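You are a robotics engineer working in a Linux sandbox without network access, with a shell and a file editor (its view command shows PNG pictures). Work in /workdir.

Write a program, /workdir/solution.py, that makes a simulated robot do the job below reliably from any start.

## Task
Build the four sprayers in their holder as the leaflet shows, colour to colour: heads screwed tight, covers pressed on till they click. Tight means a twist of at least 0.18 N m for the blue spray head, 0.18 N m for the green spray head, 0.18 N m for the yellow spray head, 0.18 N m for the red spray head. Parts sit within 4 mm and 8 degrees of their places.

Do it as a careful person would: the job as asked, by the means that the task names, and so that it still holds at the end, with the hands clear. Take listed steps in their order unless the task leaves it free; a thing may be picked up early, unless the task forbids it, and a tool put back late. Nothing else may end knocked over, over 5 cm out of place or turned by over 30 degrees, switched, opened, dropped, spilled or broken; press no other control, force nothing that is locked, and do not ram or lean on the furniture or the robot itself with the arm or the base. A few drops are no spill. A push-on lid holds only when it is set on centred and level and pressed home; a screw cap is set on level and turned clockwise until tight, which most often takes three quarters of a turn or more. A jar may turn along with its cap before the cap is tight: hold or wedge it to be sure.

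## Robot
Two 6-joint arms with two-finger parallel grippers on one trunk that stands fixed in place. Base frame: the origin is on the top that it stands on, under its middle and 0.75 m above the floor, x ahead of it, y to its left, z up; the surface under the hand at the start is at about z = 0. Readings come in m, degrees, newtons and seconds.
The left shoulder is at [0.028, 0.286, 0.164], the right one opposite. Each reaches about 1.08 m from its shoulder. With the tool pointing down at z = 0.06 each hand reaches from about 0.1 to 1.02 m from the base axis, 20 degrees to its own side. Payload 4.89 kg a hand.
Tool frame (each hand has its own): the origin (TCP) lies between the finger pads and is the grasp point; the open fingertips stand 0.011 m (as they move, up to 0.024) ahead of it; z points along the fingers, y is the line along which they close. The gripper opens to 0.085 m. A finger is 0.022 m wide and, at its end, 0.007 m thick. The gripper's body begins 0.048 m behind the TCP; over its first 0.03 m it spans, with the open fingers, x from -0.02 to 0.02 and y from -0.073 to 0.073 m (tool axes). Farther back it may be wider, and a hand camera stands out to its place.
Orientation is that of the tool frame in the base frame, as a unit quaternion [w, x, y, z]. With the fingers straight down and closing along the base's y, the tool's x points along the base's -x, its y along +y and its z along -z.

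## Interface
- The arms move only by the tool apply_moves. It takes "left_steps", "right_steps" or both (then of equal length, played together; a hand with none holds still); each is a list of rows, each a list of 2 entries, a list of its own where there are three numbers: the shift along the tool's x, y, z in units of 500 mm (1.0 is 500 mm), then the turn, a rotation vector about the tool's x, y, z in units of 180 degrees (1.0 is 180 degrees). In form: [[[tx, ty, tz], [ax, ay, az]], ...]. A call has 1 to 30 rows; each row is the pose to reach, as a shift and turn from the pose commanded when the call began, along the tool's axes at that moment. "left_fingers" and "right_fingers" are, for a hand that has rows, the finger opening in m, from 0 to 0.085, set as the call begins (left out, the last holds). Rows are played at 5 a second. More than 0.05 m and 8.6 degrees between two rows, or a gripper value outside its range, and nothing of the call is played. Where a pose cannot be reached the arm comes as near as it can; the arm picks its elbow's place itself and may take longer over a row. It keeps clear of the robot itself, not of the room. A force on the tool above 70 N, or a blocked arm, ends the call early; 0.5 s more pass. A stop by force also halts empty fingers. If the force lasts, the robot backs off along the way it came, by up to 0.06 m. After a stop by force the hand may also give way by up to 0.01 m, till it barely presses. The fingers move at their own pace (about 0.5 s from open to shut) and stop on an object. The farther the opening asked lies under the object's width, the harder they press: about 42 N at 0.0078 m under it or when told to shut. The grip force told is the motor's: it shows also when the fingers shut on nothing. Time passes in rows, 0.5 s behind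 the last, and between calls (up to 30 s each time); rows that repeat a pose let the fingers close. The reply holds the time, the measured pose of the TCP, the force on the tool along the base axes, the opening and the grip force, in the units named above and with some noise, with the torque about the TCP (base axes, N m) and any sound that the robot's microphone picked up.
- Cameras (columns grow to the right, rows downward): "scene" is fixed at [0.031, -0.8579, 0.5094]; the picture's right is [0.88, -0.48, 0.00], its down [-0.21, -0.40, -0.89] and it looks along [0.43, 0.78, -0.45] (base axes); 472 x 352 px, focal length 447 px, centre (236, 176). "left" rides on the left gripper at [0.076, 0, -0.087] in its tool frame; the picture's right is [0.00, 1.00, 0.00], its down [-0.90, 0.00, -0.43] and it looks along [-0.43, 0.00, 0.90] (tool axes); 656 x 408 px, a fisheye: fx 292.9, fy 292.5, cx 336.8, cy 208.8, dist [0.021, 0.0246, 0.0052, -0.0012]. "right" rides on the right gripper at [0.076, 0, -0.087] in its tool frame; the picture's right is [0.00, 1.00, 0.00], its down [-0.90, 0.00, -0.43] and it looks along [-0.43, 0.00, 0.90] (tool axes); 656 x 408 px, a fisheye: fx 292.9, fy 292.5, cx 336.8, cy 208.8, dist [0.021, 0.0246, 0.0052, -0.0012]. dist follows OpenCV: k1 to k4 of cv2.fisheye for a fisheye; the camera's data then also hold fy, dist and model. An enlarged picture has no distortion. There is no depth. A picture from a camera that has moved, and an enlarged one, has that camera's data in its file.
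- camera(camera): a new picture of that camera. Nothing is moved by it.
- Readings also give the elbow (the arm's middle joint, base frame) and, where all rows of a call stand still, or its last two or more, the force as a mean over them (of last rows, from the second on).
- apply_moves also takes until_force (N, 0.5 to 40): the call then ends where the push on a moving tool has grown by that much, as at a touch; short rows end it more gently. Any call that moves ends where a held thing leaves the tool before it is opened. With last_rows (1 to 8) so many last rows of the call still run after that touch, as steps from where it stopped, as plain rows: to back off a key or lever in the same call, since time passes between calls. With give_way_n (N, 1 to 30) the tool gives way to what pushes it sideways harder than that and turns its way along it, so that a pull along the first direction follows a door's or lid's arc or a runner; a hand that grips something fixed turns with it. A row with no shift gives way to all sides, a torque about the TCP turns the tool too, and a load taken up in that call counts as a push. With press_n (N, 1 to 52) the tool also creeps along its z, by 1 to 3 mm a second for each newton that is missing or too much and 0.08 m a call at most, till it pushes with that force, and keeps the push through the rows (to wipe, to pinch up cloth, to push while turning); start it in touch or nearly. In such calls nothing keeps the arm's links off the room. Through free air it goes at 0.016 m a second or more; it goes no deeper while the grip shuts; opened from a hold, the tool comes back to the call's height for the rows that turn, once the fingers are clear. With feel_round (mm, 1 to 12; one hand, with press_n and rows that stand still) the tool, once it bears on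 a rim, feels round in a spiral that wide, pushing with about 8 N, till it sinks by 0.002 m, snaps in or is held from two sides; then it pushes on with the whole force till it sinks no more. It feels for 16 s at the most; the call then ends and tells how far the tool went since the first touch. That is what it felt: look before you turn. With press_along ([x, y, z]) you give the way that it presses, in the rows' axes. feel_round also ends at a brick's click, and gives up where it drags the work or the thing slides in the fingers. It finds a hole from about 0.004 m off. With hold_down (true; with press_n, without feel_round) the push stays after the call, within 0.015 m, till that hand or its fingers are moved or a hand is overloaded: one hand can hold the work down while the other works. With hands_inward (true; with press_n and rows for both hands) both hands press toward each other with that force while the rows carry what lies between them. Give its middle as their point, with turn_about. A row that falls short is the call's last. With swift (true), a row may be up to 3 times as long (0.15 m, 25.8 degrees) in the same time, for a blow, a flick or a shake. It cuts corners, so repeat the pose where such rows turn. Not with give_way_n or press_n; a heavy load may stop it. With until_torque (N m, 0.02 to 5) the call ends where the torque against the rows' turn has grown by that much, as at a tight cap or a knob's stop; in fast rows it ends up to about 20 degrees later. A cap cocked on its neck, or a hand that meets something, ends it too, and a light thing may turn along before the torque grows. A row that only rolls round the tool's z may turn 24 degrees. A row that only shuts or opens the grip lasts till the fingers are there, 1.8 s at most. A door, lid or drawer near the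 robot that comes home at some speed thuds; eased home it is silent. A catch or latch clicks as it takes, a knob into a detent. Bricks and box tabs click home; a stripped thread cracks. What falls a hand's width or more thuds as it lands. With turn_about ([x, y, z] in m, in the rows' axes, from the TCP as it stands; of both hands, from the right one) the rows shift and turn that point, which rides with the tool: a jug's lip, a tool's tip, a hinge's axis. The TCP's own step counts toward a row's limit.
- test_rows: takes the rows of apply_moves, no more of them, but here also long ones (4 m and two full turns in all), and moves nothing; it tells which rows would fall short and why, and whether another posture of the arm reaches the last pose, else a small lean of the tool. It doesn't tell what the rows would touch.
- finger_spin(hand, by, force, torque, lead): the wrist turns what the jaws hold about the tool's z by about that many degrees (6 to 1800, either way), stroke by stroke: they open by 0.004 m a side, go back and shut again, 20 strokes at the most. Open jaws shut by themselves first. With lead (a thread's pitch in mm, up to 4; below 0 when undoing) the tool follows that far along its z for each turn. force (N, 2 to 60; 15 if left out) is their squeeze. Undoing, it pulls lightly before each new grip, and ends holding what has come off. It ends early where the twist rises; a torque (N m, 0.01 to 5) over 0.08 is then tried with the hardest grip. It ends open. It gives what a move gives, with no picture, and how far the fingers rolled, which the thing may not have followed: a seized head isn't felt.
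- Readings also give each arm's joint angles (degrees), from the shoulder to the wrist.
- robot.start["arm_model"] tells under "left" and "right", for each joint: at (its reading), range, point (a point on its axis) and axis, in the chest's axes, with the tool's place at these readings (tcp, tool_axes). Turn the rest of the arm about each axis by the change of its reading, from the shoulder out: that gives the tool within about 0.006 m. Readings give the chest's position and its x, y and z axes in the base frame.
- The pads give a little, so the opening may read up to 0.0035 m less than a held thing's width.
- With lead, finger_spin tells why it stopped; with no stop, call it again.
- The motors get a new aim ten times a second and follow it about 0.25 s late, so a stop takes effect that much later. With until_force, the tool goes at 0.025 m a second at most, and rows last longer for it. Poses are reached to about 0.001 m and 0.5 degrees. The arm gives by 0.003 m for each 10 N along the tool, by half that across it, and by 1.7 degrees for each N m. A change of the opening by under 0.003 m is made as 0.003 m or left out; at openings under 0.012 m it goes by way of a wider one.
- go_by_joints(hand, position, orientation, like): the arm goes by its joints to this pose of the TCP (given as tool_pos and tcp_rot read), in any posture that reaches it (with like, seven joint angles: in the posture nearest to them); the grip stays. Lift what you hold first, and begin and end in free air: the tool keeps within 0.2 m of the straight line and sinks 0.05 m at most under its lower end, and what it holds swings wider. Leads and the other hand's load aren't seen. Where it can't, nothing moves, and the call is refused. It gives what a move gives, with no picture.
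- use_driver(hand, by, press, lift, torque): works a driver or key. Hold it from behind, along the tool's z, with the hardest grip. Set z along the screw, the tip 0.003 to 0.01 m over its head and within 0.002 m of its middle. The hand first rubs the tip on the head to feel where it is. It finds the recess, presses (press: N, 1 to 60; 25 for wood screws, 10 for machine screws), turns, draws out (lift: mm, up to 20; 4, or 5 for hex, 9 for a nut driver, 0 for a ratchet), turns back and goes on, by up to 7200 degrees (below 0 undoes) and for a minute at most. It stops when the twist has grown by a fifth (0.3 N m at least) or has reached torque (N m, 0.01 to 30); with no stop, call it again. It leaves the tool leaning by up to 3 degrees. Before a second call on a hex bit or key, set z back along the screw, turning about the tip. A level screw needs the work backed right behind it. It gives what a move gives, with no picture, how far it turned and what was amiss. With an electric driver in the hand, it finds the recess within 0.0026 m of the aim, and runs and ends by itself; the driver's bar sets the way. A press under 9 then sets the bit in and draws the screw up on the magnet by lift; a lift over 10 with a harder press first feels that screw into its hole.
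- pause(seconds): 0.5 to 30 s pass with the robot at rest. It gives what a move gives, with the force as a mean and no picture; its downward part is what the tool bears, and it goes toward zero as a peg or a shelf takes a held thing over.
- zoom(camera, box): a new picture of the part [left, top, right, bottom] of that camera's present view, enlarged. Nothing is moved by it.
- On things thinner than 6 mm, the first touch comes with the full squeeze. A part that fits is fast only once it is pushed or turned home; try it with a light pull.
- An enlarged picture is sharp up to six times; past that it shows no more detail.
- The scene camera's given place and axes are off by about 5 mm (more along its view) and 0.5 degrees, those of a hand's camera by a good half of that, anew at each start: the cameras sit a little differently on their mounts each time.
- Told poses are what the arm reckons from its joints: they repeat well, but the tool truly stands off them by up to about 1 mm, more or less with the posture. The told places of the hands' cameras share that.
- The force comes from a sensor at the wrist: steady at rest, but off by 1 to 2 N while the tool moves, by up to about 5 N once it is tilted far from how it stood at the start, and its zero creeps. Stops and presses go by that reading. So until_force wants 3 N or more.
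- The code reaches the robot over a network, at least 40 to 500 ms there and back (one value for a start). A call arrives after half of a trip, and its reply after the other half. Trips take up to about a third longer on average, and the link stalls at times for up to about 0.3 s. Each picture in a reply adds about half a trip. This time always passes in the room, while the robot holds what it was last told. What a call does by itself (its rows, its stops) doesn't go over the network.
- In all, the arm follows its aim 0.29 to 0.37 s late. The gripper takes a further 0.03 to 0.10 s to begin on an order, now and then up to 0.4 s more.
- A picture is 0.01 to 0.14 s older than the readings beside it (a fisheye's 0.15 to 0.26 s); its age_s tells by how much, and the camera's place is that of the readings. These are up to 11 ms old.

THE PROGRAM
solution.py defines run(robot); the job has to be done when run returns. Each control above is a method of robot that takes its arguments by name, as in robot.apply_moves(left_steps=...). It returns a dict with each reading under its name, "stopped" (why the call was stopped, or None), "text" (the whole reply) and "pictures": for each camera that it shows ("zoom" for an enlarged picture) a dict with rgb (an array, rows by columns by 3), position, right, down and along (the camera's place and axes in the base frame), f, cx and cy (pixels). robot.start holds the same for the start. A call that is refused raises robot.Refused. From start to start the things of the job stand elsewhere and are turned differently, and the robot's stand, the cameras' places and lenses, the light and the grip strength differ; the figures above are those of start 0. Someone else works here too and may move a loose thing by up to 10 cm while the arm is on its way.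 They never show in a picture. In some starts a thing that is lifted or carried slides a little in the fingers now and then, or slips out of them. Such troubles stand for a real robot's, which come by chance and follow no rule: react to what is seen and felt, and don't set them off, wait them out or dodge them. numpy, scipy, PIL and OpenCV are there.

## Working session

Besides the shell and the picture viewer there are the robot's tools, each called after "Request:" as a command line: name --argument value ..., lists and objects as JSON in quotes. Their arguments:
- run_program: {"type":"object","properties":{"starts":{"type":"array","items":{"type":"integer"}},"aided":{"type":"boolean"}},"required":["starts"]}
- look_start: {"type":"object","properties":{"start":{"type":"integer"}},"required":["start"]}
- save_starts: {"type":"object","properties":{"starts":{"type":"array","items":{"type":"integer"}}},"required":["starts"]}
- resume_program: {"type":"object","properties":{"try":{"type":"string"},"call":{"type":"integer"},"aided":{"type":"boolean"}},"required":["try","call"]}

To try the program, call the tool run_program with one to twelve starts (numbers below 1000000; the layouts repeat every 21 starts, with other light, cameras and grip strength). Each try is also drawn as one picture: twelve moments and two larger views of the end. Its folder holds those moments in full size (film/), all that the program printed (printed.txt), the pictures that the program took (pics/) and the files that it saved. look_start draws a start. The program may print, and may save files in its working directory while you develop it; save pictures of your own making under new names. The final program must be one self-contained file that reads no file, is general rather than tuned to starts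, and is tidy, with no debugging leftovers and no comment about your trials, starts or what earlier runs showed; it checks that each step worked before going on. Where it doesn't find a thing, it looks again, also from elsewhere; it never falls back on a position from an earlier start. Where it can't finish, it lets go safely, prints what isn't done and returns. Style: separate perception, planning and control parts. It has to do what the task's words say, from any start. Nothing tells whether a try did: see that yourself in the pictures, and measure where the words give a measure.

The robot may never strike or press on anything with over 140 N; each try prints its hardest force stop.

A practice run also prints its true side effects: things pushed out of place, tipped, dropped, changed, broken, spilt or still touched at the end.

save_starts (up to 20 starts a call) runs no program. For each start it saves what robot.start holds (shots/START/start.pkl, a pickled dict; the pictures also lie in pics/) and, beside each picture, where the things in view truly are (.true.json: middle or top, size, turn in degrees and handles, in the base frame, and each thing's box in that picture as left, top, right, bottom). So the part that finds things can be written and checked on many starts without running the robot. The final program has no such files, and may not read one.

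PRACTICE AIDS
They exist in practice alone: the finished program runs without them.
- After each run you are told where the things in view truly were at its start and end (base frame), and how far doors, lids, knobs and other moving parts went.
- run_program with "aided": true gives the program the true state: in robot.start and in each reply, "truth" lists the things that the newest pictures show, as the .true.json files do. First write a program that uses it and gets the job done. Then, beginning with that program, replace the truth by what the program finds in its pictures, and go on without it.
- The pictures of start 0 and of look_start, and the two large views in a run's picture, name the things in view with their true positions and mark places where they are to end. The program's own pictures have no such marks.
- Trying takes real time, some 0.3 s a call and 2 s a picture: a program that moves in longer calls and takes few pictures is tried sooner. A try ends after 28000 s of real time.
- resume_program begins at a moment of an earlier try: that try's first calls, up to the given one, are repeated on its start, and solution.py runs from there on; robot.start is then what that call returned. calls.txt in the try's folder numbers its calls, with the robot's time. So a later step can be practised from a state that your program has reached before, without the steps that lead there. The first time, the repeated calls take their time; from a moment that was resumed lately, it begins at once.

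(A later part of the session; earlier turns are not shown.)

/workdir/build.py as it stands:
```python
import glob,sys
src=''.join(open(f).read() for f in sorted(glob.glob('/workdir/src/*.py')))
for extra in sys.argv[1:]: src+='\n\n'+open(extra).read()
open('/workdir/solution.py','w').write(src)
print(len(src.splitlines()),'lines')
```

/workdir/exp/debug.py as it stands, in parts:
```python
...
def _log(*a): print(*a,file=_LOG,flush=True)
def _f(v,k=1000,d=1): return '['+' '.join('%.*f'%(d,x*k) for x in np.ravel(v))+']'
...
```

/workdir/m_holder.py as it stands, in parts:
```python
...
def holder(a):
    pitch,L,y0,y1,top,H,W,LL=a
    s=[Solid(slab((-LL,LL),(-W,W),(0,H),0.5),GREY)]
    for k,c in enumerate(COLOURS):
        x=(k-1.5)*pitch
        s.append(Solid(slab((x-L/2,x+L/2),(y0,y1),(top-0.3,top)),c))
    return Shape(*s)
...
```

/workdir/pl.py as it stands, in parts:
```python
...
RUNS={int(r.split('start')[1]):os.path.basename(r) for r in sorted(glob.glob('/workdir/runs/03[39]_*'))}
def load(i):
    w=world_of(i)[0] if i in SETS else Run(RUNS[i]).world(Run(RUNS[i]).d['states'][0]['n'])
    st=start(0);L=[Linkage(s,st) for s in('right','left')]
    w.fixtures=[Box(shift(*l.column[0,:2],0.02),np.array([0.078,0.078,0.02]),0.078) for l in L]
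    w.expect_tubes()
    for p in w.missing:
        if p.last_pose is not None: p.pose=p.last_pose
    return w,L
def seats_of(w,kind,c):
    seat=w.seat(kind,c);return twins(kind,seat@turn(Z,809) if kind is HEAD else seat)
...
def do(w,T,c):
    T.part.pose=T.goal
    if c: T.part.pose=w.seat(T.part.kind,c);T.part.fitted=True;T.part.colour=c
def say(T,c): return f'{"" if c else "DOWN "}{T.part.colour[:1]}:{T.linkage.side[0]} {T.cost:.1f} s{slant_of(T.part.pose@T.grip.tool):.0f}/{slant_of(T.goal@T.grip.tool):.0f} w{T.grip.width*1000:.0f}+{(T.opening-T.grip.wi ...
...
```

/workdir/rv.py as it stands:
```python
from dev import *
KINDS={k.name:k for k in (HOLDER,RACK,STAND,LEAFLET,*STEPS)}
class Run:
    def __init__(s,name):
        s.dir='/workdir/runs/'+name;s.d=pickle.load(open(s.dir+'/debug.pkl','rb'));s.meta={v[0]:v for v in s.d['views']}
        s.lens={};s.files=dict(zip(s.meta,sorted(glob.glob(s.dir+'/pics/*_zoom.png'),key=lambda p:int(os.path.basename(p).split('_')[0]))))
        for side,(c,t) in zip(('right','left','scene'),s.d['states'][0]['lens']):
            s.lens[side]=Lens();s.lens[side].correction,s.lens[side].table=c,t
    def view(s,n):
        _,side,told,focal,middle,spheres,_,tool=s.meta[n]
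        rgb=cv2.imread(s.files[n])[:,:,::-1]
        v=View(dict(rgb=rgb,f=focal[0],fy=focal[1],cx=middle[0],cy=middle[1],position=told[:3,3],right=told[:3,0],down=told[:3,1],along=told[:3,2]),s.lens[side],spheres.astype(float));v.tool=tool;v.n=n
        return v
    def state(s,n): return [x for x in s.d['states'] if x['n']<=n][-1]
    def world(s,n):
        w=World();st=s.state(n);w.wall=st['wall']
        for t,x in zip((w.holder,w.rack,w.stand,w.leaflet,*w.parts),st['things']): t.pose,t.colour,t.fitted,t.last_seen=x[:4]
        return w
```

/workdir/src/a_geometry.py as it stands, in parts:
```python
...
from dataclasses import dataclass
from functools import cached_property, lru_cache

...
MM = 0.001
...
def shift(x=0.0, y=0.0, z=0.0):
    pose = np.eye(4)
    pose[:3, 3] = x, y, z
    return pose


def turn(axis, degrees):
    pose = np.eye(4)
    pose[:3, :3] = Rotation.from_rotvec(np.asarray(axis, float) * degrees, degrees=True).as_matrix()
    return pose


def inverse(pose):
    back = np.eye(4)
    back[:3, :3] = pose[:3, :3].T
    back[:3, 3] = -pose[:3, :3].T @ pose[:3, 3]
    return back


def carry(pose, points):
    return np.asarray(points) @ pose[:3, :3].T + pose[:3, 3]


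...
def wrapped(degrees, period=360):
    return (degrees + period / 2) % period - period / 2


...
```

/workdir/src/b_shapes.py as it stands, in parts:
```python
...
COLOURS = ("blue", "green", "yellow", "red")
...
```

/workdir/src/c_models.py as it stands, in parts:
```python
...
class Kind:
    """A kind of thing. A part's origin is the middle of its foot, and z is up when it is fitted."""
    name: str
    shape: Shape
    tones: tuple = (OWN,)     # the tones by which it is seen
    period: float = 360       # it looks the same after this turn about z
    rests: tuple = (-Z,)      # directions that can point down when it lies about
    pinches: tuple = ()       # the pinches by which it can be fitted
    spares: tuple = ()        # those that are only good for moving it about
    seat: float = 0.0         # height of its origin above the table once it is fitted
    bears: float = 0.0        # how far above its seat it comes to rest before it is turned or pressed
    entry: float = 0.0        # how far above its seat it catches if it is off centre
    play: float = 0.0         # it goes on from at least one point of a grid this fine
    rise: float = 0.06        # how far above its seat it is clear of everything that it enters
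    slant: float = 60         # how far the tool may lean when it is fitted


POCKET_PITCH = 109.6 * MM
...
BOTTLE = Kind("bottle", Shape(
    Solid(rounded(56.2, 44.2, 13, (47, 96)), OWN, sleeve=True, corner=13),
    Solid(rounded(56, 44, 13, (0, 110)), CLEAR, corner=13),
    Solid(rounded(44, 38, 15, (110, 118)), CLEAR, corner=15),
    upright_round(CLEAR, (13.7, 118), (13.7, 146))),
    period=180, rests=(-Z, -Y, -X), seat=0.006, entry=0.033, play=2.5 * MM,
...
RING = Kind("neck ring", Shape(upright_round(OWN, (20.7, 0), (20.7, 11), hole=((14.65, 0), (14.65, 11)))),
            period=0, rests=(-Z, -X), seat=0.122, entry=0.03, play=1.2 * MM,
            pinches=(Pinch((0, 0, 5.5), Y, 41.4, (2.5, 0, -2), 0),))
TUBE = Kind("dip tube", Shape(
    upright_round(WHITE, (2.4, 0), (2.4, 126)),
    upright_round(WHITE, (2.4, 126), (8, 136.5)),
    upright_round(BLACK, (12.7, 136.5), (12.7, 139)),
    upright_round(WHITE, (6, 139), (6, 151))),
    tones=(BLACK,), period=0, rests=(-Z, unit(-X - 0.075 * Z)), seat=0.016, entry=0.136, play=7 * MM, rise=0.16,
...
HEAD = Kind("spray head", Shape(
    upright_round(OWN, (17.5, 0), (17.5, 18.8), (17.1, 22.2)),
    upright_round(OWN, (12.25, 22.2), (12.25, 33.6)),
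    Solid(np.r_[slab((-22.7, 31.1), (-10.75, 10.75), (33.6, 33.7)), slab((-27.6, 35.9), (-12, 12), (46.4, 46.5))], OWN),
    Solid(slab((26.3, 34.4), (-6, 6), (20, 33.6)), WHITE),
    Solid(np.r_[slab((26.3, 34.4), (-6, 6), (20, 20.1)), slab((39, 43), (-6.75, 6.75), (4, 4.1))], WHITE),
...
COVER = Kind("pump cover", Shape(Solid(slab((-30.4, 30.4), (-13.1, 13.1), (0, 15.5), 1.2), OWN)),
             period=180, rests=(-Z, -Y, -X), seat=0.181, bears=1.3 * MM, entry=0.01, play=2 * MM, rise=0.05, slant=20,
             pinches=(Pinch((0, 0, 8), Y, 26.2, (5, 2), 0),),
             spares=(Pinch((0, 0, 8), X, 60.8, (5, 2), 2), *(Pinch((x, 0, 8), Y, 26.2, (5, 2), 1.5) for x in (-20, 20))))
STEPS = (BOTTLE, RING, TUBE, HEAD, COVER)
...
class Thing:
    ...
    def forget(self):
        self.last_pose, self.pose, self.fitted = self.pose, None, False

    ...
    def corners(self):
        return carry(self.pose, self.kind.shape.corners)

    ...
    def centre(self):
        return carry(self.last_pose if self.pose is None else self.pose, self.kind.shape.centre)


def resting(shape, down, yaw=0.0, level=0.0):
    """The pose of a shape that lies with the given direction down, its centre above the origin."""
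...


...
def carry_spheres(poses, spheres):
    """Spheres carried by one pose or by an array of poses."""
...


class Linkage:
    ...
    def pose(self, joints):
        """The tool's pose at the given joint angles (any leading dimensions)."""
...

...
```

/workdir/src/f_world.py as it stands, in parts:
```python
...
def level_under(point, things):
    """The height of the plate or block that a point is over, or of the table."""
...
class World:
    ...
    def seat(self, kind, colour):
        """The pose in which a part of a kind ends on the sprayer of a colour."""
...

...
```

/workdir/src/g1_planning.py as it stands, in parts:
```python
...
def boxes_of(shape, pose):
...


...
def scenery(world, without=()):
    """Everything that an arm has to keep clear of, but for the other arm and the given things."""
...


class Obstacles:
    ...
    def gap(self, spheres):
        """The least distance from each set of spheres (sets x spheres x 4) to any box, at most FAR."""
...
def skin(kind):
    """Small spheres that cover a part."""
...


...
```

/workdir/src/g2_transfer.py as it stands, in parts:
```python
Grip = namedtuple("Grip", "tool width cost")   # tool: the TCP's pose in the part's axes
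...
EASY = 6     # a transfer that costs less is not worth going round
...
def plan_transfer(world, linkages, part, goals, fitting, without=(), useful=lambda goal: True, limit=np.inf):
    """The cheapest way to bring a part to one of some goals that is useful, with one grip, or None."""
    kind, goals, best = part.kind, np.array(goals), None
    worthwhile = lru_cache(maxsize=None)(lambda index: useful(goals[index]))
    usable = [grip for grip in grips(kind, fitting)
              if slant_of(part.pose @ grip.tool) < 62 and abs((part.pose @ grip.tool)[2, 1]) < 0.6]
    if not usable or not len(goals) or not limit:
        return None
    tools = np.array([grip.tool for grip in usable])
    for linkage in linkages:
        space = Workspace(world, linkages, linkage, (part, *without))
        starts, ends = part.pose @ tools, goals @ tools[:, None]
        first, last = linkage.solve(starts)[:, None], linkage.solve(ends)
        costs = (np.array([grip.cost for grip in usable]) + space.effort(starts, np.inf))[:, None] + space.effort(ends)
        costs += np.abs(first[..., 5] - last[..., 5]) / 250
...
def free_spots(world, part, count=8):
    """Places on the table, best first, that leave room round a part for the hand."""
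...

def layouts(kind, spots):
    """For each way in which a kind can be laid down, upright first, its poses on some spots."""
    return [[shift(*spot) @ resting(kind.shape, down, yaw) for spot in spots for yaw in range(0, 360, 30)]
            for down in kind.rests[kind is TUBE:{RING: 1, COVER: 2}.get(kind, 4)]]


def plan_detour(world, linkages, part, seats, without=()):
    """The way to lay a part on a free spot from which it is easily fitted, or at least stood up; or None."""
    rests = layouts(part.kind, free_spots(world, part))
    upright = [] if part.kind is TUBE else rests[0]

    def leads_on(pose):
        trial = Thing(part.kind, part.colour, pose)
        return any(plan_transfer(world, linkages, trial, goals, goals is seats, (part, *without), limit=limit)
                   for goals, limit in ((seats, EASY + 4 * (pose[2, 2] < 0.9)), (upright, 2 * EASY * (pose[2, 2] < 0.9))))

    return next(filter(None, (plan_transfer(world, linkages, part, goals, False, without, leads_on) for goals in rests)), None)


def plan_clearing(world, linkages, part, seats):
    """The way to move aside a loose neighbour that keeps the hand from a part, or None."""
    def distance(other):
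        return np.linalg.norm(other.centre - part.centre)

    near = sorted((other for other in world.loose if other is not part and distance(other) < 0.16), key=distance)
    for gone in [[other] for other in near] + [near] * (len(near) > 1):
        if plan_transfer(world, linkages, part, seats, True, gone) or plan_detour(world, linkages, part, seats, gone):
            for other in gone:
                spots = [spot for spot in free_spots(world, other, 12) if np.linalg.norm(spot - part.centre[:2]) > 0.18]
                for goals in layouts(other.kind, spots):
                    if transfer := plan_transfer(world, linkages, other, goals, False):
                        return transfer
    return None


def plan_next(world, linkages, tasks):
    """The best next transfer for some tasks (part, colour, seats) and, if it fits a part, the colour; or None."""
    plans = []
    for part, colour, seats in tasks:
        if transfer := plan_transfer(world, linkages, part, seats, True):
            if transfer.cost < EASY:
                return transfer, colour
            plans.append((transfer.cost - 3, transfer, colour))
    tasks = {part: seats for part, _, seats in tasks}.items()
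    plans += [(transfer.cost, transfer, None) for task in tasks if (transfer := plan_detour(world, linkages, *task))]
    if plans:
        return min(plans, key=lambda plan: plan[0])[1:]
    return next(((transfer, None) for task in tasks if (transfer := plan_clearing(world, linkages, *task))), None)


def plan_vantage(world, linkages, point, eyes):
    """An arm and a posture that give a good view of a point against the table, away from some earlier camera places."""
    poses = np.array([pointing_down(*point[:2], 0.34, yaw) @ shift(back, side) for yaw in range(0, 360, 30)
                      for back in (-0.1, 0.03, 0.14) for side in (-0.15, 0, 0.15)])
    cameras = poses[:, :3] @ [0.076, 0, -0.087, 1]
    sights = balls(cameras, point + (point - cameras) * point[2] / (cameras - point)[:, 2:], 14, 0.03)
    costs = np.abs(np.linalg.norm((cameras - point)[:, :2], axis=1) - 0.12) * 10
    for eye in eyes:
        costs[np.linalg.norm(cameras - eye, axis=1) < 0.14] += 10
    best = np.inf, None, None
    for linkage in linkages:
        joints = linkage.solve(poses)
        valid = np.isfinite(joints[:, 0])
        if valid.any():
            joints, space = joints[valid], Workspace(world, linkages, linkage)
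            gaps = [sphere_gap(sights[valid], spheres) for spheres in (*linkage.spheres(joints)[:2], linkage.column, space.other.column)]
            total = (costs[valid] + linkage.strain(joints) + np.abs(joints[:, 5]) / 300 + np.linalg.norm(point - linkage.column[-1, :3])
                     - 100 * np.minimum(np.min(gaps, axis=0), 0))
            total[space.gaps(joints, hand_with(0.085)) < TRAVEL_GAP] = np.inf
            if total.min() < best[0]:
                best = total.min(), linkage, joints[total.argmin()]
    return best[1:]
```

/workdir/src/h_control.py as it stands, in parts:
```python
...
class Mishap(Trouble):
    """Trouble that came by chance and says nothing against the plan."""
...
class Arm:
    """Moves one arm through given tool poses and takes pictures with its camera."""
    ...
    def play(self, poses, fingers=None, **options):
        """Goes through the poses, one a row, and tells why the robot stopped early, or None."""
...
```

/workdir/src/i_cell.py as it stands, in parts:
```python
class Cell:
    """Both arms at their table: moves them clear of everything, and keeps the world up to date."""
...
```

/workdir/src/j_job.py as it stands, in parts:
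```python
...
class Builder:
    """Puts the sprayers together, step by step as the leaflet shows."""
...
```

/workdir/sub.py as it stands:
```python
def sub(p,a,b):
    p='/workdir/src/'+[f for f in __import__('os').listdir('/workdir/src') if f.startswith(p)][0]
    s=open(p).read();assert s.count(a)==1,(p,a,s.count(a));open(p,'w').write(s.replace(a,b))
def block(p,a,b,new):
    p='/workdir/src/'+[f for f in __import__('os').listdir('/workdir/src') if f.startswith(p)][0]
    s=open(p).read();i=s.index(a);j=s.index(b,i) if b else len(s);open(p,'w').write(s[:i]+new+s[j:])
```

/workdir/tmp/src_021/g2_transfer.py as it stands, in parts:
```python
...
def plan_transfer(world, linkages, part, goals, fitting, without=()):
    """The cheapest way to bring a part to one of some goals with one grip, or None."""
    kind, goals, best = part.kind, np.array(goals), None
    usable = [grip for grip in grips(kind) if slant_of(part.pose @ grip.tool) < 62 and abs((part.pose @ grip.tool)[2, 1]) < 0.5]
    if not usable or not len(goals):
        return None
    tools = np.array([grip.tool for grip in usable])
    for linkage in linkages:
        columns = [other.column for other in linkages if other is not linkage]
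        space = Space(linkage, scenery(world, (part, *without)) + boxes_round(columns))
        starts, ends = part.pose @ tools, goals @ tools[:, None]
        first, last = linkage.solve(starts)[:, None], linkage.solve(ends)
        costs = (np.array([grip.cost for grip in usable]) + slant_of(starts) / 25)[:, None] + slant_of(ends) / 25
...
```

```bash
cd /workdir; cat > t.py <<'E'
from sub import *
block('g2',"""            found.append(Grip(tool, width, pinch.cost + 0.7""","""    part = Obstacles(boxes_of(kind.shape, np.eye(4)))""","""            lean = -tool[2, 0] * tool[2, 2]
            aside = np.sign(lean) * np.interp(abs(lean), (0.32, 0.49), (4, 8.5)) * MM
            cost = pinch.cost + 0.7 * rank + abs(tilt) / 18 * fitting
            if depth >= 0 or abs(tilt) <= 20:
                found.append(Grip(tool, width, cost))
            if kind in (RING, COVER) and abs(lean) > 0.3 and depth >= 0:
                found.append(Grip(tool @ shift(aside), width, cost + 1))
""")
E
python t.py; python build.py; cat > dp.py <<'E'
from pl import *
def trial(a):
    i,kind,seed=a;kind=STEPS[kind];rng=np.random.default_rng(seed);w,L=load(i);nth=rng.integers(4)
    for k in STEPS:
        for n,c in enumerate(COLOURS[::-1]):
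            p=[p for p in w.parts if p.kind is k and not p.fitted and p.colour in(c,'')][0]
            if (k,n)==(kind,nth): break
            p.pose=w.seat(k,c);p.fitted=True;p.colour=c
        else: continue
        break
    a,b=p.centre[:2],w.seat(kind,c)[:2,3];ob=Obstacles(scenery(w,(p,)))
    rests=list(kind.rests[kind is TUBE:])+[Z]*(kind is COVER)
    for _ in range(300):
        s=a+(b-a)*rng.uniform()+rng.normal(0,0.05,2);k=rng.integers(len(rests))
        lv=level_under(np.r_[s,0],w.known);p.pose=shift(*s)@resting(kind.shape,rests[k],rng.uniform(0,360),lv)
        S=carry_spheres(shift(z=0.001)@p.pose,skin(kind))*[1,1,1,0]
        if ob.gap(S[None])[0]>0.0003 and not (lv>0.03 and abs(wrapped((inverse(w.holder.pose)@np.r_[s,0,1])[0],POCKET_PITCH))>0.03): break
    out=f'{i} {seed} {p} rest {k} at {(p.centre*1000).round()} rel {(carry(inverse(w.holder.pose),p.centre)*1000).round()}';row=[];t=time.process_time();ok=False
    for n in range(6):
        plan=plan_next(w,L,[(p,c,seats_of(w,kind,c))])
        if not plan: row.append('NONE');break
        row.append(say(*plan));do(w,*plan)
        if plan[1]: ok=True;break
    return ok,out+' '+' | '.join(row)+' (%.0fs)'%(time.process_time()-t)
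if __name__=='__main__':
    kind,n=int(sys.argv[1]),int(sys.argv[2]);LAY=sorted({*SETS,*RUNS});tot=0
    with Pool(2) as p:
        for ok,r in p.imap(trial,[(LAY[s%len(LAY)],kind,s) for s in range(n)]):
            tot+=ok
            if not ok or len(sys.argv)>3: print('OK ' if ok else 'BAD',r,flush=True)
    print(tot,'of',n)
E
OMP_NUM_THREADS=1 timeout 570 python dp.py 3 40 v
```

```text
2347 lines
OK  0 0 blue spray head rest 1 at [386. 184.  34.] rel [-253.   41.   34.] DOWN b:l 3.5 s38/40 w24+20 | b:r 2.2 s0/0 w24+20 (1s)
OK  1 1 yellow spray head rest 3 at [440. 184.  16.] rel [-254.   97.   16.] DOWN y:r 3.1 s0/0 w78+7 | DOWN y:r 8.6 s40/60 w78+7 | y:l 0.3 s0/0 w24+20 (1s)
OK  2 2 blue spray head rest 4 at [411. 323.  36.] rel [-393.   66.   36.] DOWN b:l 3.1 s47/30 w24+20 | b:l 0.4 s0/0 w24+20 (0s)
OK  3 3 blue spray head rest 4 at [167. 214.  36.] rel [-234. -127.   36.] DOWN b:r 3.1 s37/40 w24+20 | b:l 0.3 s0/0 w24+20 (0s)
OK  4 4 green spray head rest 4 at [215. 198.  36.] rel [-217. -130.   36.] DOWN g:r 3.1 s27/50 w24+20 | g:r 0.8 s0/0 w24+20 (0s)
OK  5 5 green spray head rest 0 at [201. -24.  29.] rel [ -46. -144.   28.] g:l 0.3 s0/0 w24+20 (0s)
OK  6 6 yellow spray head rest 3 at [458. 125.  16.] rel [-194.  113.   16.] DOWN y:l 3.0 s0/0 w78+7 | DOWN y:l 8.0 s40/60 w78+7 | y:l 0.9 s0/0 w24+20 (2s)
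OK  7 7 blue spray head rest 4 at [204. 134.  36.] rel [-155.  -92.   36.] DOWN b:r 3.2 s17/60 w24+20 | b:r 3.0 s0/0 w24+20 (0s)
OK  8 8 green spray head rest 1 at [276.  20.  34.] rel [-41. -70.  34.] DOWN g:r 3.2 s38/40 w24+20 | g:r 0.5 s0/0 w24+20 (0s)
OK  9 9 yellow spray head rest 0 at [382. -80.  67.] rel [ 9. 37. 67.] DOWN y:r 1.5 s0/0 w24+20 | y:r 0.8 s0/0 w24+20 (0s)
OK  10 10 blue spray head rest 5 at [114. 171.  29.] rel [-240. -231.   29.] DOWN b:r 7.2 s30/50 w78+7 | DOWN b:l 8.4 s40/60 w78+7 | b:l 0.4 s0/0 w24+20 (1s)
BAD 11 11 red spray head rest 5 at [431.  61.  29.] rel [-133.  136.   29.] DOWN r:r 6.3 s50/52 w35+20 | DOWN r:l 0.2 s2/2 w24+20 | DOWN r:l 0.2 s2/2 w24+20 | DOWN r:l 0.2 s2/2 w24+20 | DOWN r:l 0.2 s2/2 w24+20 | DOWN r:l 0.2 s2/2 w24+20 (5s)
BAD 12 12 green spray head rest 1 at [330.  93.  73.] rel [-112.   34.   73.] NONE (11s)
OK  13 13 blue spray head rest 5 at [374. 266.  29.] rel [-185.   80.   28.] DOWN b:l 6.1 s50/52 w35+20 | DOWN b:l 3.9 s28/50 w24+20 | b:r 0.6 s0/0 w24+20 (1s)
OK  14 14 red spray head rest 4 at [211.  -5.  36.] rel [ -65. -134.   36.] DOWN r:l 3.5 s47/30 w24+20 | r:l 0.7 s0/0 w24+20 (0s)
OK  15 15 blue spray head rest 4 at [166. 150.  36.] rel [-169.  -79.   36.] DOWN b:r 3.1 s17/60 w24+20 | b:r 0.9 s0/0 w24+20 (0s)
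OK  19 16 green spray head rest 0 at [262. 316.  29.] rel [-186.  -83.   28.] DOWN g:r 2.3 s10/10 w24+20 | g:r 0.7 s0/0 w24+20 (0s)
OK  0 17 green spray head rest 0 at [197.  26.  29.] rel [ -95. -148.   29.] g:r 0.3 s0/0 w24+20 (0s)
OK  1 18 blue spray head rest 4 at [290. 149.  36.] rel [-219.  -54.   36.] DOWN b:r 4.6 s47/30 w24+20 | b:r 0.4 s0/0 w24+20 (0s)
OK  2 19 green spray head rest 0 at [184. 200.  29.] rel [-271. -161.   28.] g:r 0.8 s0/0 w24+20 (0s)
OK  3 20 blue spray head rest 1 at [340. 238.  34.] rel [-258.   45.   34.] DOWN b:l 4.4 s48/30 w24+13 | b:r 1.5 s0/0 w24+20 (1s)
OK  4 21 yellow spray head rest 3 at [587. 351.  16.] rel [-368.  243.   16.] DOWN y:l 3.1 s0/0 w78+7 | DOWN y:r 8.4 s50/50 w78+7 | y:r 0.9 s0/0 w24+20 (1s)
OK  5 22 blue spray head rest 2 at [456. 162.  16.] rel [-232.  112.   16.] DOWN b:r 3.0 s0/0 w78+7 | DOWN b:l 7.9 s50/50 w78+7 | b:l 0.6 s0/0 w24+20 (1s)
OK  6 23 red spray head rest 4 at [ 268. -156.   36.] rel [ 87. -77.  36.] DOWN r:l 3.1 s37/40 w24+20 | r:l 0.6 s0/0 w24+20 (0s)
OK  7 24 yellow spray head rest 1 at [391. 101.  34.] rel [-122.   96.   34.] DOWN y:r 3.7 s28/50 w24+20 | y:l 4.7 s0/0 w24+20 (0s)
OK  8 25 green spray head rest 4 at [251. 213.  36.] rel [-234.  -95.   36.] DOWN g:r 3.1 s27/50 w24+20 | g:r 3.2 s0/0 w24+20 (0s)
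OK  9 26 blue spray head rest 5 at [380. 141.  67.] rel [-212.   36.   67.] DOWN b:r 6.8 s50/52 w24+20 | DOWN b:l 3.2 s38/40 w24+20 | b:l 4.6 s0/0 w24+20 (1s)
OK  10 27 red spray head rest 1 at [238.  22.  34.] rel [ -91. -107.   34.] DOWN r:r 3.2 s28/50 w24+20 | r:r 0.8 s0/0 w24+20 (0s)
OK  11 28 green spray head rest 1 at [207. 137.  34.] rel [-208.  -88.   34.] DOWN g:r 5.0 s28/50 w24+20 | g:r 0.5 s0/0 w24+20 (1s)
OK  12 29 blue spray head rest 3 at [120. 266.  16.] rel [-286. -175.   16.] DOWN b:r 8.1 s40/60 w78+7 | b:l 0.4 s0/0 w24+20 (0s)
OK  13 30 red spray head rest 0 at [ 255. -145.   29.] rel [226. -40.  29.] DOWN r:l 2.6 s0/0 w24+20 | r:l 0.3 s0/0 w24+20 (1s)
OK  14 31 green spray head rest 5 at [470. 375.  29.] rel [-444.  125.   28.] DOWN g:r 7.3 s30/50 w78+7 | DOWN g:l 8.5 s40/60 w78+7 | g:r 0.2 s0/0 w24+20 (1s)
OK  15 32 blue spray head rest 3 at [328. 177.  16.] rel [-196.   83.   16.] DOWN b:r 13.1 s40/60 w78+7 | b:r 0.7 s0/0 w24+20 (0s)
OK  19 33 blue spray head rest 3 at [292. 376.  16.] rel [-246.  -54.   16.] DOWN b:r 6.4 s0/0 w78+7 | DOWN b:r 8.1 s40/60 w78+7 | b:r 0.7 s0/0 w24+20 (1s)
OK  0 34 red spray head rest 0 at [ 456. -166.   29.] rel [ 97. 111.  29.] r:r 1.5 s0/0 w24+20 (0s)
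OK  1 35 red spray head rest 3 at [174. 239.  16.] rel [-309. -170.   16.] DOWN r:r 3.1 s0/0 w78+7 | DOWN r:r 7.9 s50/50 w78+7 | r:r 1.5 s0/0 w24+20 (1s)
OK  2 36 yellow spray head rest 1 at [472.  63.  34.] rel [-133.  127.   34.] DOWN y:l 3.3 s28/50 w24+20 | y:l 0.9 s0/0 w24+20 (1s)
OK  3 37 red spray head rest 4 at [201.  62.  36.] rel [-82. -94.  36.] DOWN r:r 3.1 s37/40 w24+20 | r:l 0.8 s0/0 w24+20 (0s)
OK  4 38 red spray head rest 5 at [359. 362.  29.] rel [-380.   15.   28.] DOWN r:l 12.0 s40/40 w78+7 | DOWN r:r 9.3 s50/50 w78+7 | r:r 0.9 s0/0 w24+20 (1s)
OK  5 39 blue spray head rest 3 at [455. 108.  16.] rel [-178.  111.   16.] DOWN b:l 3.1 s0/0 w78+7 | DOWN b:r 7.8 s50/50 w78+7 | b:r 1.3 s0/0 w24+20 (1s)
38 of 40
```

```bash
cd /workdir; cat > t.py <<'E'
from sub import *
block('g2','def plan_detour','def plan_clearing','''def plan_detour(world, linkages, part, seats, limit=np.inf, without=()):
    """The way to lay a part on a free spot from which it can be stood up, or be fitted for less than a limit; or None."""
    rests = layouts(part.kind, free_spots(world, part))
    upright = [] if part.kind is TUBE else rests[0]

    def leads_on(pose):
        trial = Thing(part.kind, part.colour, pose)
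        return (plan_transfer(world, linkages, trial, seats, True, (part, *without), limit=limit)
                or pose[2, 2] < 0.9 and np.isinf(limit)
                and plan_transfer(world, linkages, trial, upright, False, (part, *without), limit=2 * EASY))

    return next(filter(None, (plan_transfer(world, linkages, part, goals, False, without, leads_on) for goals in rests)), None)


''')
sub('g2',"if not usable or not len(goals) or not limit:","if not usable or not len(goals):")
sub('g2',"plan_detour(world, linkages, part, seats, gone)","plan_detour(world, linkages, part, seats, without=gone)")
block('g2','def plan_next','def plan_vantage','''def plan_next(world, linkages, tasks):
    """The best next transfer for some tasks (part, colour, seats) and, if it fits a part, the colour; or None."""
    cost, best = np.inf, None
    for part, colour, seats in tasks:
        if transfer := plan_transfer(world, linkages, part, seats, True, limit=cost):
            cost, best = transfer.cost, (transfer, colour)
            if cost < EASY:
                return best
    tasks = {part: seats for part, _, seats in tasks}.items()
    for task in tasks:
        transfer = plan_detour(world, linkages, *task, cost - 3)
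        if transfer and transfer.cost < cost - 3:
            return transfer, None
    return best or next(((transfer, None) for task in tasks if (transfer := plan_clearing(world, linkages, *task))), None)


''')
E
python t.py; python build.py; export OMP_NUM_THREADS=1; timeout 280 python dp.py 2 30 v;  timeout 280 python dp.py 4 24 v
```

```text
2349 lines
OK  0 0 dip tube rest 0 at [ 274. -399.   16.] rel [330. -71.  16.] :l 7.2 s47/40 w12+20 (11s)
OK  1 1 dip tube rest 0 at [ 470. -346.    8.] rel [277. 125.   8.] :r 7.5 s47/40 w12+20 (7s)
OK  2 2 dip tube rest 0 at [ 317. -361.   16.] rel [290. -27.  16.] :r 8.7 s47/40 w12+13 (18s)
OK  3 3 dip tube rest 0 at [ 359. -246.    8.] rel [226.  65.   8.] DOWN :l 2.4 s4/4 w5+20 | :l 7.5 s46/40 w12+20 (27s)
OK  4 4 dip tube rest 0 at [ 457. -109.    8.] rel [ 91. 111.   8.] DOWN :l 1.2 s4/4 w5+20 | :l 8.4 s36/50 w12+20 (25s)
OK  5 5 dip tube rest 0 at [343. -64.  47.] rel [-6. -1. 47.] :l 6.6 s57/30 w12+20 (17s)
OK  6 6 dip tube rest 0 at [ 458. -269.    8.] rel [200. 112.   8.] DOWN :r 1.3 s4/4 w5+20 | :l 8.4 s36/50 w12+20 (22s)
OK  7 7 dip tube rest 0 at [351. -91.   8.] rel [71. 55.  8.] DOWN :l 8.6 s30/30 w5+7 | DOWN :l 2.9 s16/16 w5+20 | :r 6.2 s56/30 w12+20 (33s)
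OK  8 8 dip tube rest 0 at [ 333. -144.   47.] rel [123. -13.  47.] :l 7.8 s47/40 w12+20 (13s)
OK  9 9 dip tube rest 0 at [321. -93.  47.] rel [ 21. -24.  47.] DOWN :r 7.1 s45/45 w12+13 | :r 6.6 s57/30 w12+20 (54s)
OK  10 10 dip tube rest 0 at [ 351. -268.   47.] rel [199.   6.  47.] :r 8.4 s36/50 w12+20 (17s)
OK  11 11 dip tube rest 0 at [ 272. -375.   16.] rel [303. -23.  16.] DOWN :r 4.2 s50/38 w12+20 | DOWN :l 7.6 s14/14 w5+7 | :l 7.2 s46/40 w12+20 (46s)
OK  12 12 dip tube rest 0 at [ 362. -312.   16.] rel [293.  67.  16.] :l 9.1 s45/50 w12+20 (9s)
OK  13 13 dip tube rest 0 at [317. 220.  47.] rel [-139.   22.   47.] :r 8.8 s45/50 w12+20 (14s)
OK  14 14 dip tube rest 0 at [ 217. -473.    8.] rel [ 404. -129.    8.] DOWN :l 2.5 s6/6 w5+20 | :l 7.6 s47/40 w12+20 (16s)
OK  15 15 dip tube rest 0 at [168.  24.   8.] rel [-43. -77.   8.] :r 9.1 s38/50 w12+20 (9s)
OK  19 16 dip tube rest 0 at [ 429. -191.   16.] rel [321.  84.  16.] :l 8.0 s47/40 w12+20 (34s)
OK  0 17 dip tube rest 0 at [ 366. -384.   16.] rel [315.  21.  16.] :r 8.3 s46/40 w12+20 (13s)
OK  1 18 dip tube rest 0 at [351. -84.  47.] rel [14.  7. 47.] :r 8.3 s36/50 w12+20 (23s)
OK  2 19 dip tube rest 0 at [ 390. -290.    8.] rel [220.  46.   8.] DOWN :l 2.4 s4/4 w5+20 | :r 8.3 s52/40 w12+20 (34s)
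OK  3 20 dip tube rest 0 at [ 302. -341.   16.] rel [321.   8.  16.] :r 8.6 s45/50 w12+20 (11s)
OK  4 21 dip tube rest 0 at [ 308. -132.   47.] rel [114. -38.  47.] :l 8.4 s38/50 w12+20 (31s)
OK  5 22 dip tube rest 0 at [ 273. -316.    8.] rel [246. -72.   8.] DOWN :l 2.3 s4/4 w5+20 | :r 7.3 s47/40 w12+20 (35s)
OK  6 23 dip tube rest 0 at [ 352. -382.   16.] rel [312.   6.  16.] :l 7.2 s46/40 w12+20 (10s)
OK  0 0 blue pump cover rest 2 at [591. 175.  30.] rel [-244.  246.   30.] DOWN b:l 4.7 s40/50 w26+20 | b:l 0.5 s0/0 w26+20 (1s)
BAD 1 1 yellow pump cover rest 2 at [ 352. -181.   69.] rel [112.   8.  69.] NONE (1s)
OK  2 2 blue pump cover rest 1 at [214.  -8.  13.] rel [ -62. -131.   13.] DOWN b:r 7.8 s30/60 w61+20 | b:r 0.6 s0/0 w26+20 (0s)
OK  3 3 blue pump cover rest 0 at [398. 145.   8.] rel [-165.  103.    8.] b:l 0.8 s0/0 w26+20 (0s)
BAD 4 4 green pump cover rest 3 at [472.  75.   8.] rel [-94. 127.   8.] NONE (0s)
OK  5 5 green pump cover rest 0 at [128.  19.   8.] rel [ -89. -216.    8.] g:r 2.7 s10/10 w26+20 (0s)
OK  6 6 yellow pump cover rest 2 at [162. -28.  30.] rel [ -42. -183.   30.] DOWN y:r 4.9 s50/40 w26+20 | y:l 0.5 s0/0 w26+20 (0s)
BAD 7 7 blue pump cover rest 2 at [287. 103.  69.] rel [-123.   -9.   69.] NONE (2s)
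OK  8 8 green pump cover rest 1 at [277.  11.  13.] rel [-32. -69.  13.] DOWN g:l 13.2 s30/60 w61+7 | g:r 2.2 s10/10 w26+20 (0s)
OK  9 9 yellow pump cover rest 2 at [267.  -9.  30.] rel [-62. -78.  30.] DOWN y:r 5.1 s30/60 w26+20 | y:l 0.5 s0/0 w26+20 (1s)
OK  10 10 blue pump cover rest 3 at [206. -29.   8.] rel [ -39. -140.    8.] DOWN b:r 10.1 s30/60 w61+20 | DOWN b:r 7.7 s30/60 w61+20 | b:r 0.6 s0/0 w26+20 (1s)
BAD 11 11 red pump cover rest 3 at [209.  32.   8.] rel [-103.  -85.    8.] NONE (1s)
BAD 12 12 green pump cover rest 1 at [319.  71.  52.] rel [-90.  23.  52.] NONE (3s)
BAD 13 13 blue pump cover rest 3 at [383. 248.   8.] rel [-167.   88.    8.] NONE (1s)
BAD 14 14 red pump cover rest 3 at [ 131. -303.    8.] rel [ 234. -215.    8.] NONE (1s)
BAD 15 15 blue pump cover rest 2 at [125. 110.  30.] rel [-129. -120.   30.] NONE (1s)
OK  19 16 green pump cover rest 0 at [251. -42.   8.] rel [172. -95.   8.] g:l 0.5 s0/0 w26+20 (0s)
BAD 0 17 green pump cover rest 3 at [211. 176.   8.] rel [-245. -134.    8.] NONE (0s)
BAD 1 18 blue pump cover rest 1 at [357.  25.  52.] rel [-95.  13.  52.] NONE (2s)
OK  2 19 green pump cover rest 1 at [286.  55.  13.] rel [-126.  -58.   13.] DOWN g:r 8.0 s30/60 w61+20 | g:l 2.2 s10/10 w26+20 (0s)
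OK  3 20 blue pump cover rest 1 at [422. 180.  13.] rel [-200.  128.   13.] DOWN b:l 6.7 s60/30 w61+20 | b:l 0.5 s0/0 w26+20 (0s)
OK  4 21 yellow pump cover rest 3 at [186.  -7.   8.] rel [ -12. -160.    8.] DOWN y:l 13.4 s30/60 w61+20 | DOWN y:r 7.4 s30/60 w61+20 | y:r 0.6 s0/0 w26+20 (1s)
OK  5 22 blue pump cover rest 1 at [120. -97.  13.] rel [  27. -225.   13.] DOWN b:l 2.0 s0/0 w61+20 | DOWN b:l 7.8 s30/60 w61+20 | b:r 0.7 s0/0 w26+20 (1s)
BAD 6 23 red pump cover rest 2 at [ 291. -299.   30.] rel [229. -55.  30.] NONE (1s)
13 of 24
```

```bash
cd /workdir; cat > t.py <<'E'
from sub import *
block('g2','def layouts','def plan_clearing','''def layouts(kind, spots):
    """For each way in which a kind can be laid down, the handiest first, its poses on some spots."""
    return [[shift(*spot) @ resting(kind.shape, down, yaw) for spot in spots for yaw in range(0, 360, 30)]
            for down in kind.rests[kind is TUBE:]]


def plan_detour(world, linkages, part, seats, limit=np.inf, without=()):
    """The way to lay a part on a free spot from which it can be fitted for less than a limit, or be turned further; or None."""
    rests = layouts(part.kind, free_spots(world, part))

    def leads_on(rank, pose):
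        trial, gone = Thing(part.kind, part.colour, pose), (part, *without)
        return (plan_transfer(world, linkages, trial, seats, True, gone, limit=limit) or np.isinf(limit)
                and any(plan_transfer(world, linkages, trial, goals, False, gone, limit=2 * EASY) for goals in rests[:rank]))

    return next(filter(None, (plan_transfer(world, linkages, part, goals, False, without, partial(leads_on, rank))
                              for rank, goals in enumerate(rests))), None)


''')
sub('a_','cached_property, lru_cache','cached_property, lru_cache, partial')
sub('c_','rests=(-Z, -Y, -X), seat=0.181','rests=(-Z, -Y, -X, Z), seat=0.181')
sub('c_',"directions that can point down when it lies about","directions that can point down when it lies about, the handiest first")
sub('g2',"            if cost < EASY:","            if cost < EASY + 4 * (part.pose[2, 2] < 0.5):")
E
python t.py; python build.py; sed -i 's/+\[Z\]\*(kind is COVER)//' dp.py; export OMP_NUM_THREADS=1;  timeout 280 python dp.py 4 34; timeout 280 python dp.py 0 24
```

```text
2348 lines
BAD 1 1 yellow pump cover rest 2 at [ 352. -181.   69.] rel [112.   8.  69.] NONE (7s)
BAD 7 7 blue pump cover rest 2 at [287. 103.  69.] rel [-123.   -9.   69.] NONE (6s)
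BAD 12 12 green pump cover rest 1 at [319.  71.  52.] rel [-90.  23.  52.] NONE (5s)
BAD 1 18 blue pump cover rest 1 at [357.  25.  52.] rel [-95.  13.  52.] NONE (3s)
BAD 10 27 red pump cover rest 1 at [ 308. -162.   52.] rel [ 94. -37.  52.] NONE (4s)
29 of 34
24 of 24
```

```bash
cd /workdir; cat > exp/drop.py <<'E'
# ---- drops parts on purpose (development only)
MAXCALLS=1400;MAXCPU=900
_D={'rows':None,'done':set(),'rng':None,'watch':None}
PDROP={BOTTLE:0.25,RING:0.6,TUBE:0.55,HEAD:0.7,COVER:0.7}
_pk0=Builder.pick
def _pk1(self,arm,T):
    _pk0(self,arm,T)
    if _D['rng'] is None: _D['rng']=np.random.default_rng(int(arm.link.readings['time_s']*1000))
    if id(T.part) not in _D['done']:
        _D['done'].add(id(T.part))
        if _D['rng'].random()<PDROP[T.part.kind]: _D['rows']=_D['rng'].random()
Builder.pick=_pk1
_mv0=Arm.move
def _mv1(self,poses,fingers=None):
    if self.load is None or _D['rows'] is None: return _mv0(self,poses,fingers)
    k=max(1,int(_D['rows']*(len(poses)-2)));_D['rows']=None;part=self.load
    _mv0(self,poses[:k]);self.load=None;z=part.corners[:,2].min();w=self.opening
    self.play(poses[k:k+3] or [self.aim],min(w+0.008,0.085));self.play([self.aim]*2,0.0)
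    _log('-- DROP',part,'from',_f(part.centre,d=0),'height %.0f'%(z*1000),self.link.sounds[-30:],'w %.0f'%(self.opening*1000))
    part.forget();raise Mishap(f"the {part} was dropped")
Arm.move=_mv1
_s0=Cell.search
def _s1(self,part):
    _s0(self,part);t=_S['seen']
    if globals().get('FLIP',True) and part.kind is COVER and part.pose is not None and t and (t['tilt']>135)!=(part.pose[2,2]<-0.7) and abs(part.pose[2,2])>0.7:
        part.pose=part.pose@shift(z=2*COVER.shape.centre[2])@turn(X,180);_log('-- flipped by truth')
Cell.search=_s1
E
python build.py exp/debug.py exp/drop.py
```

```text
2484 lines
```

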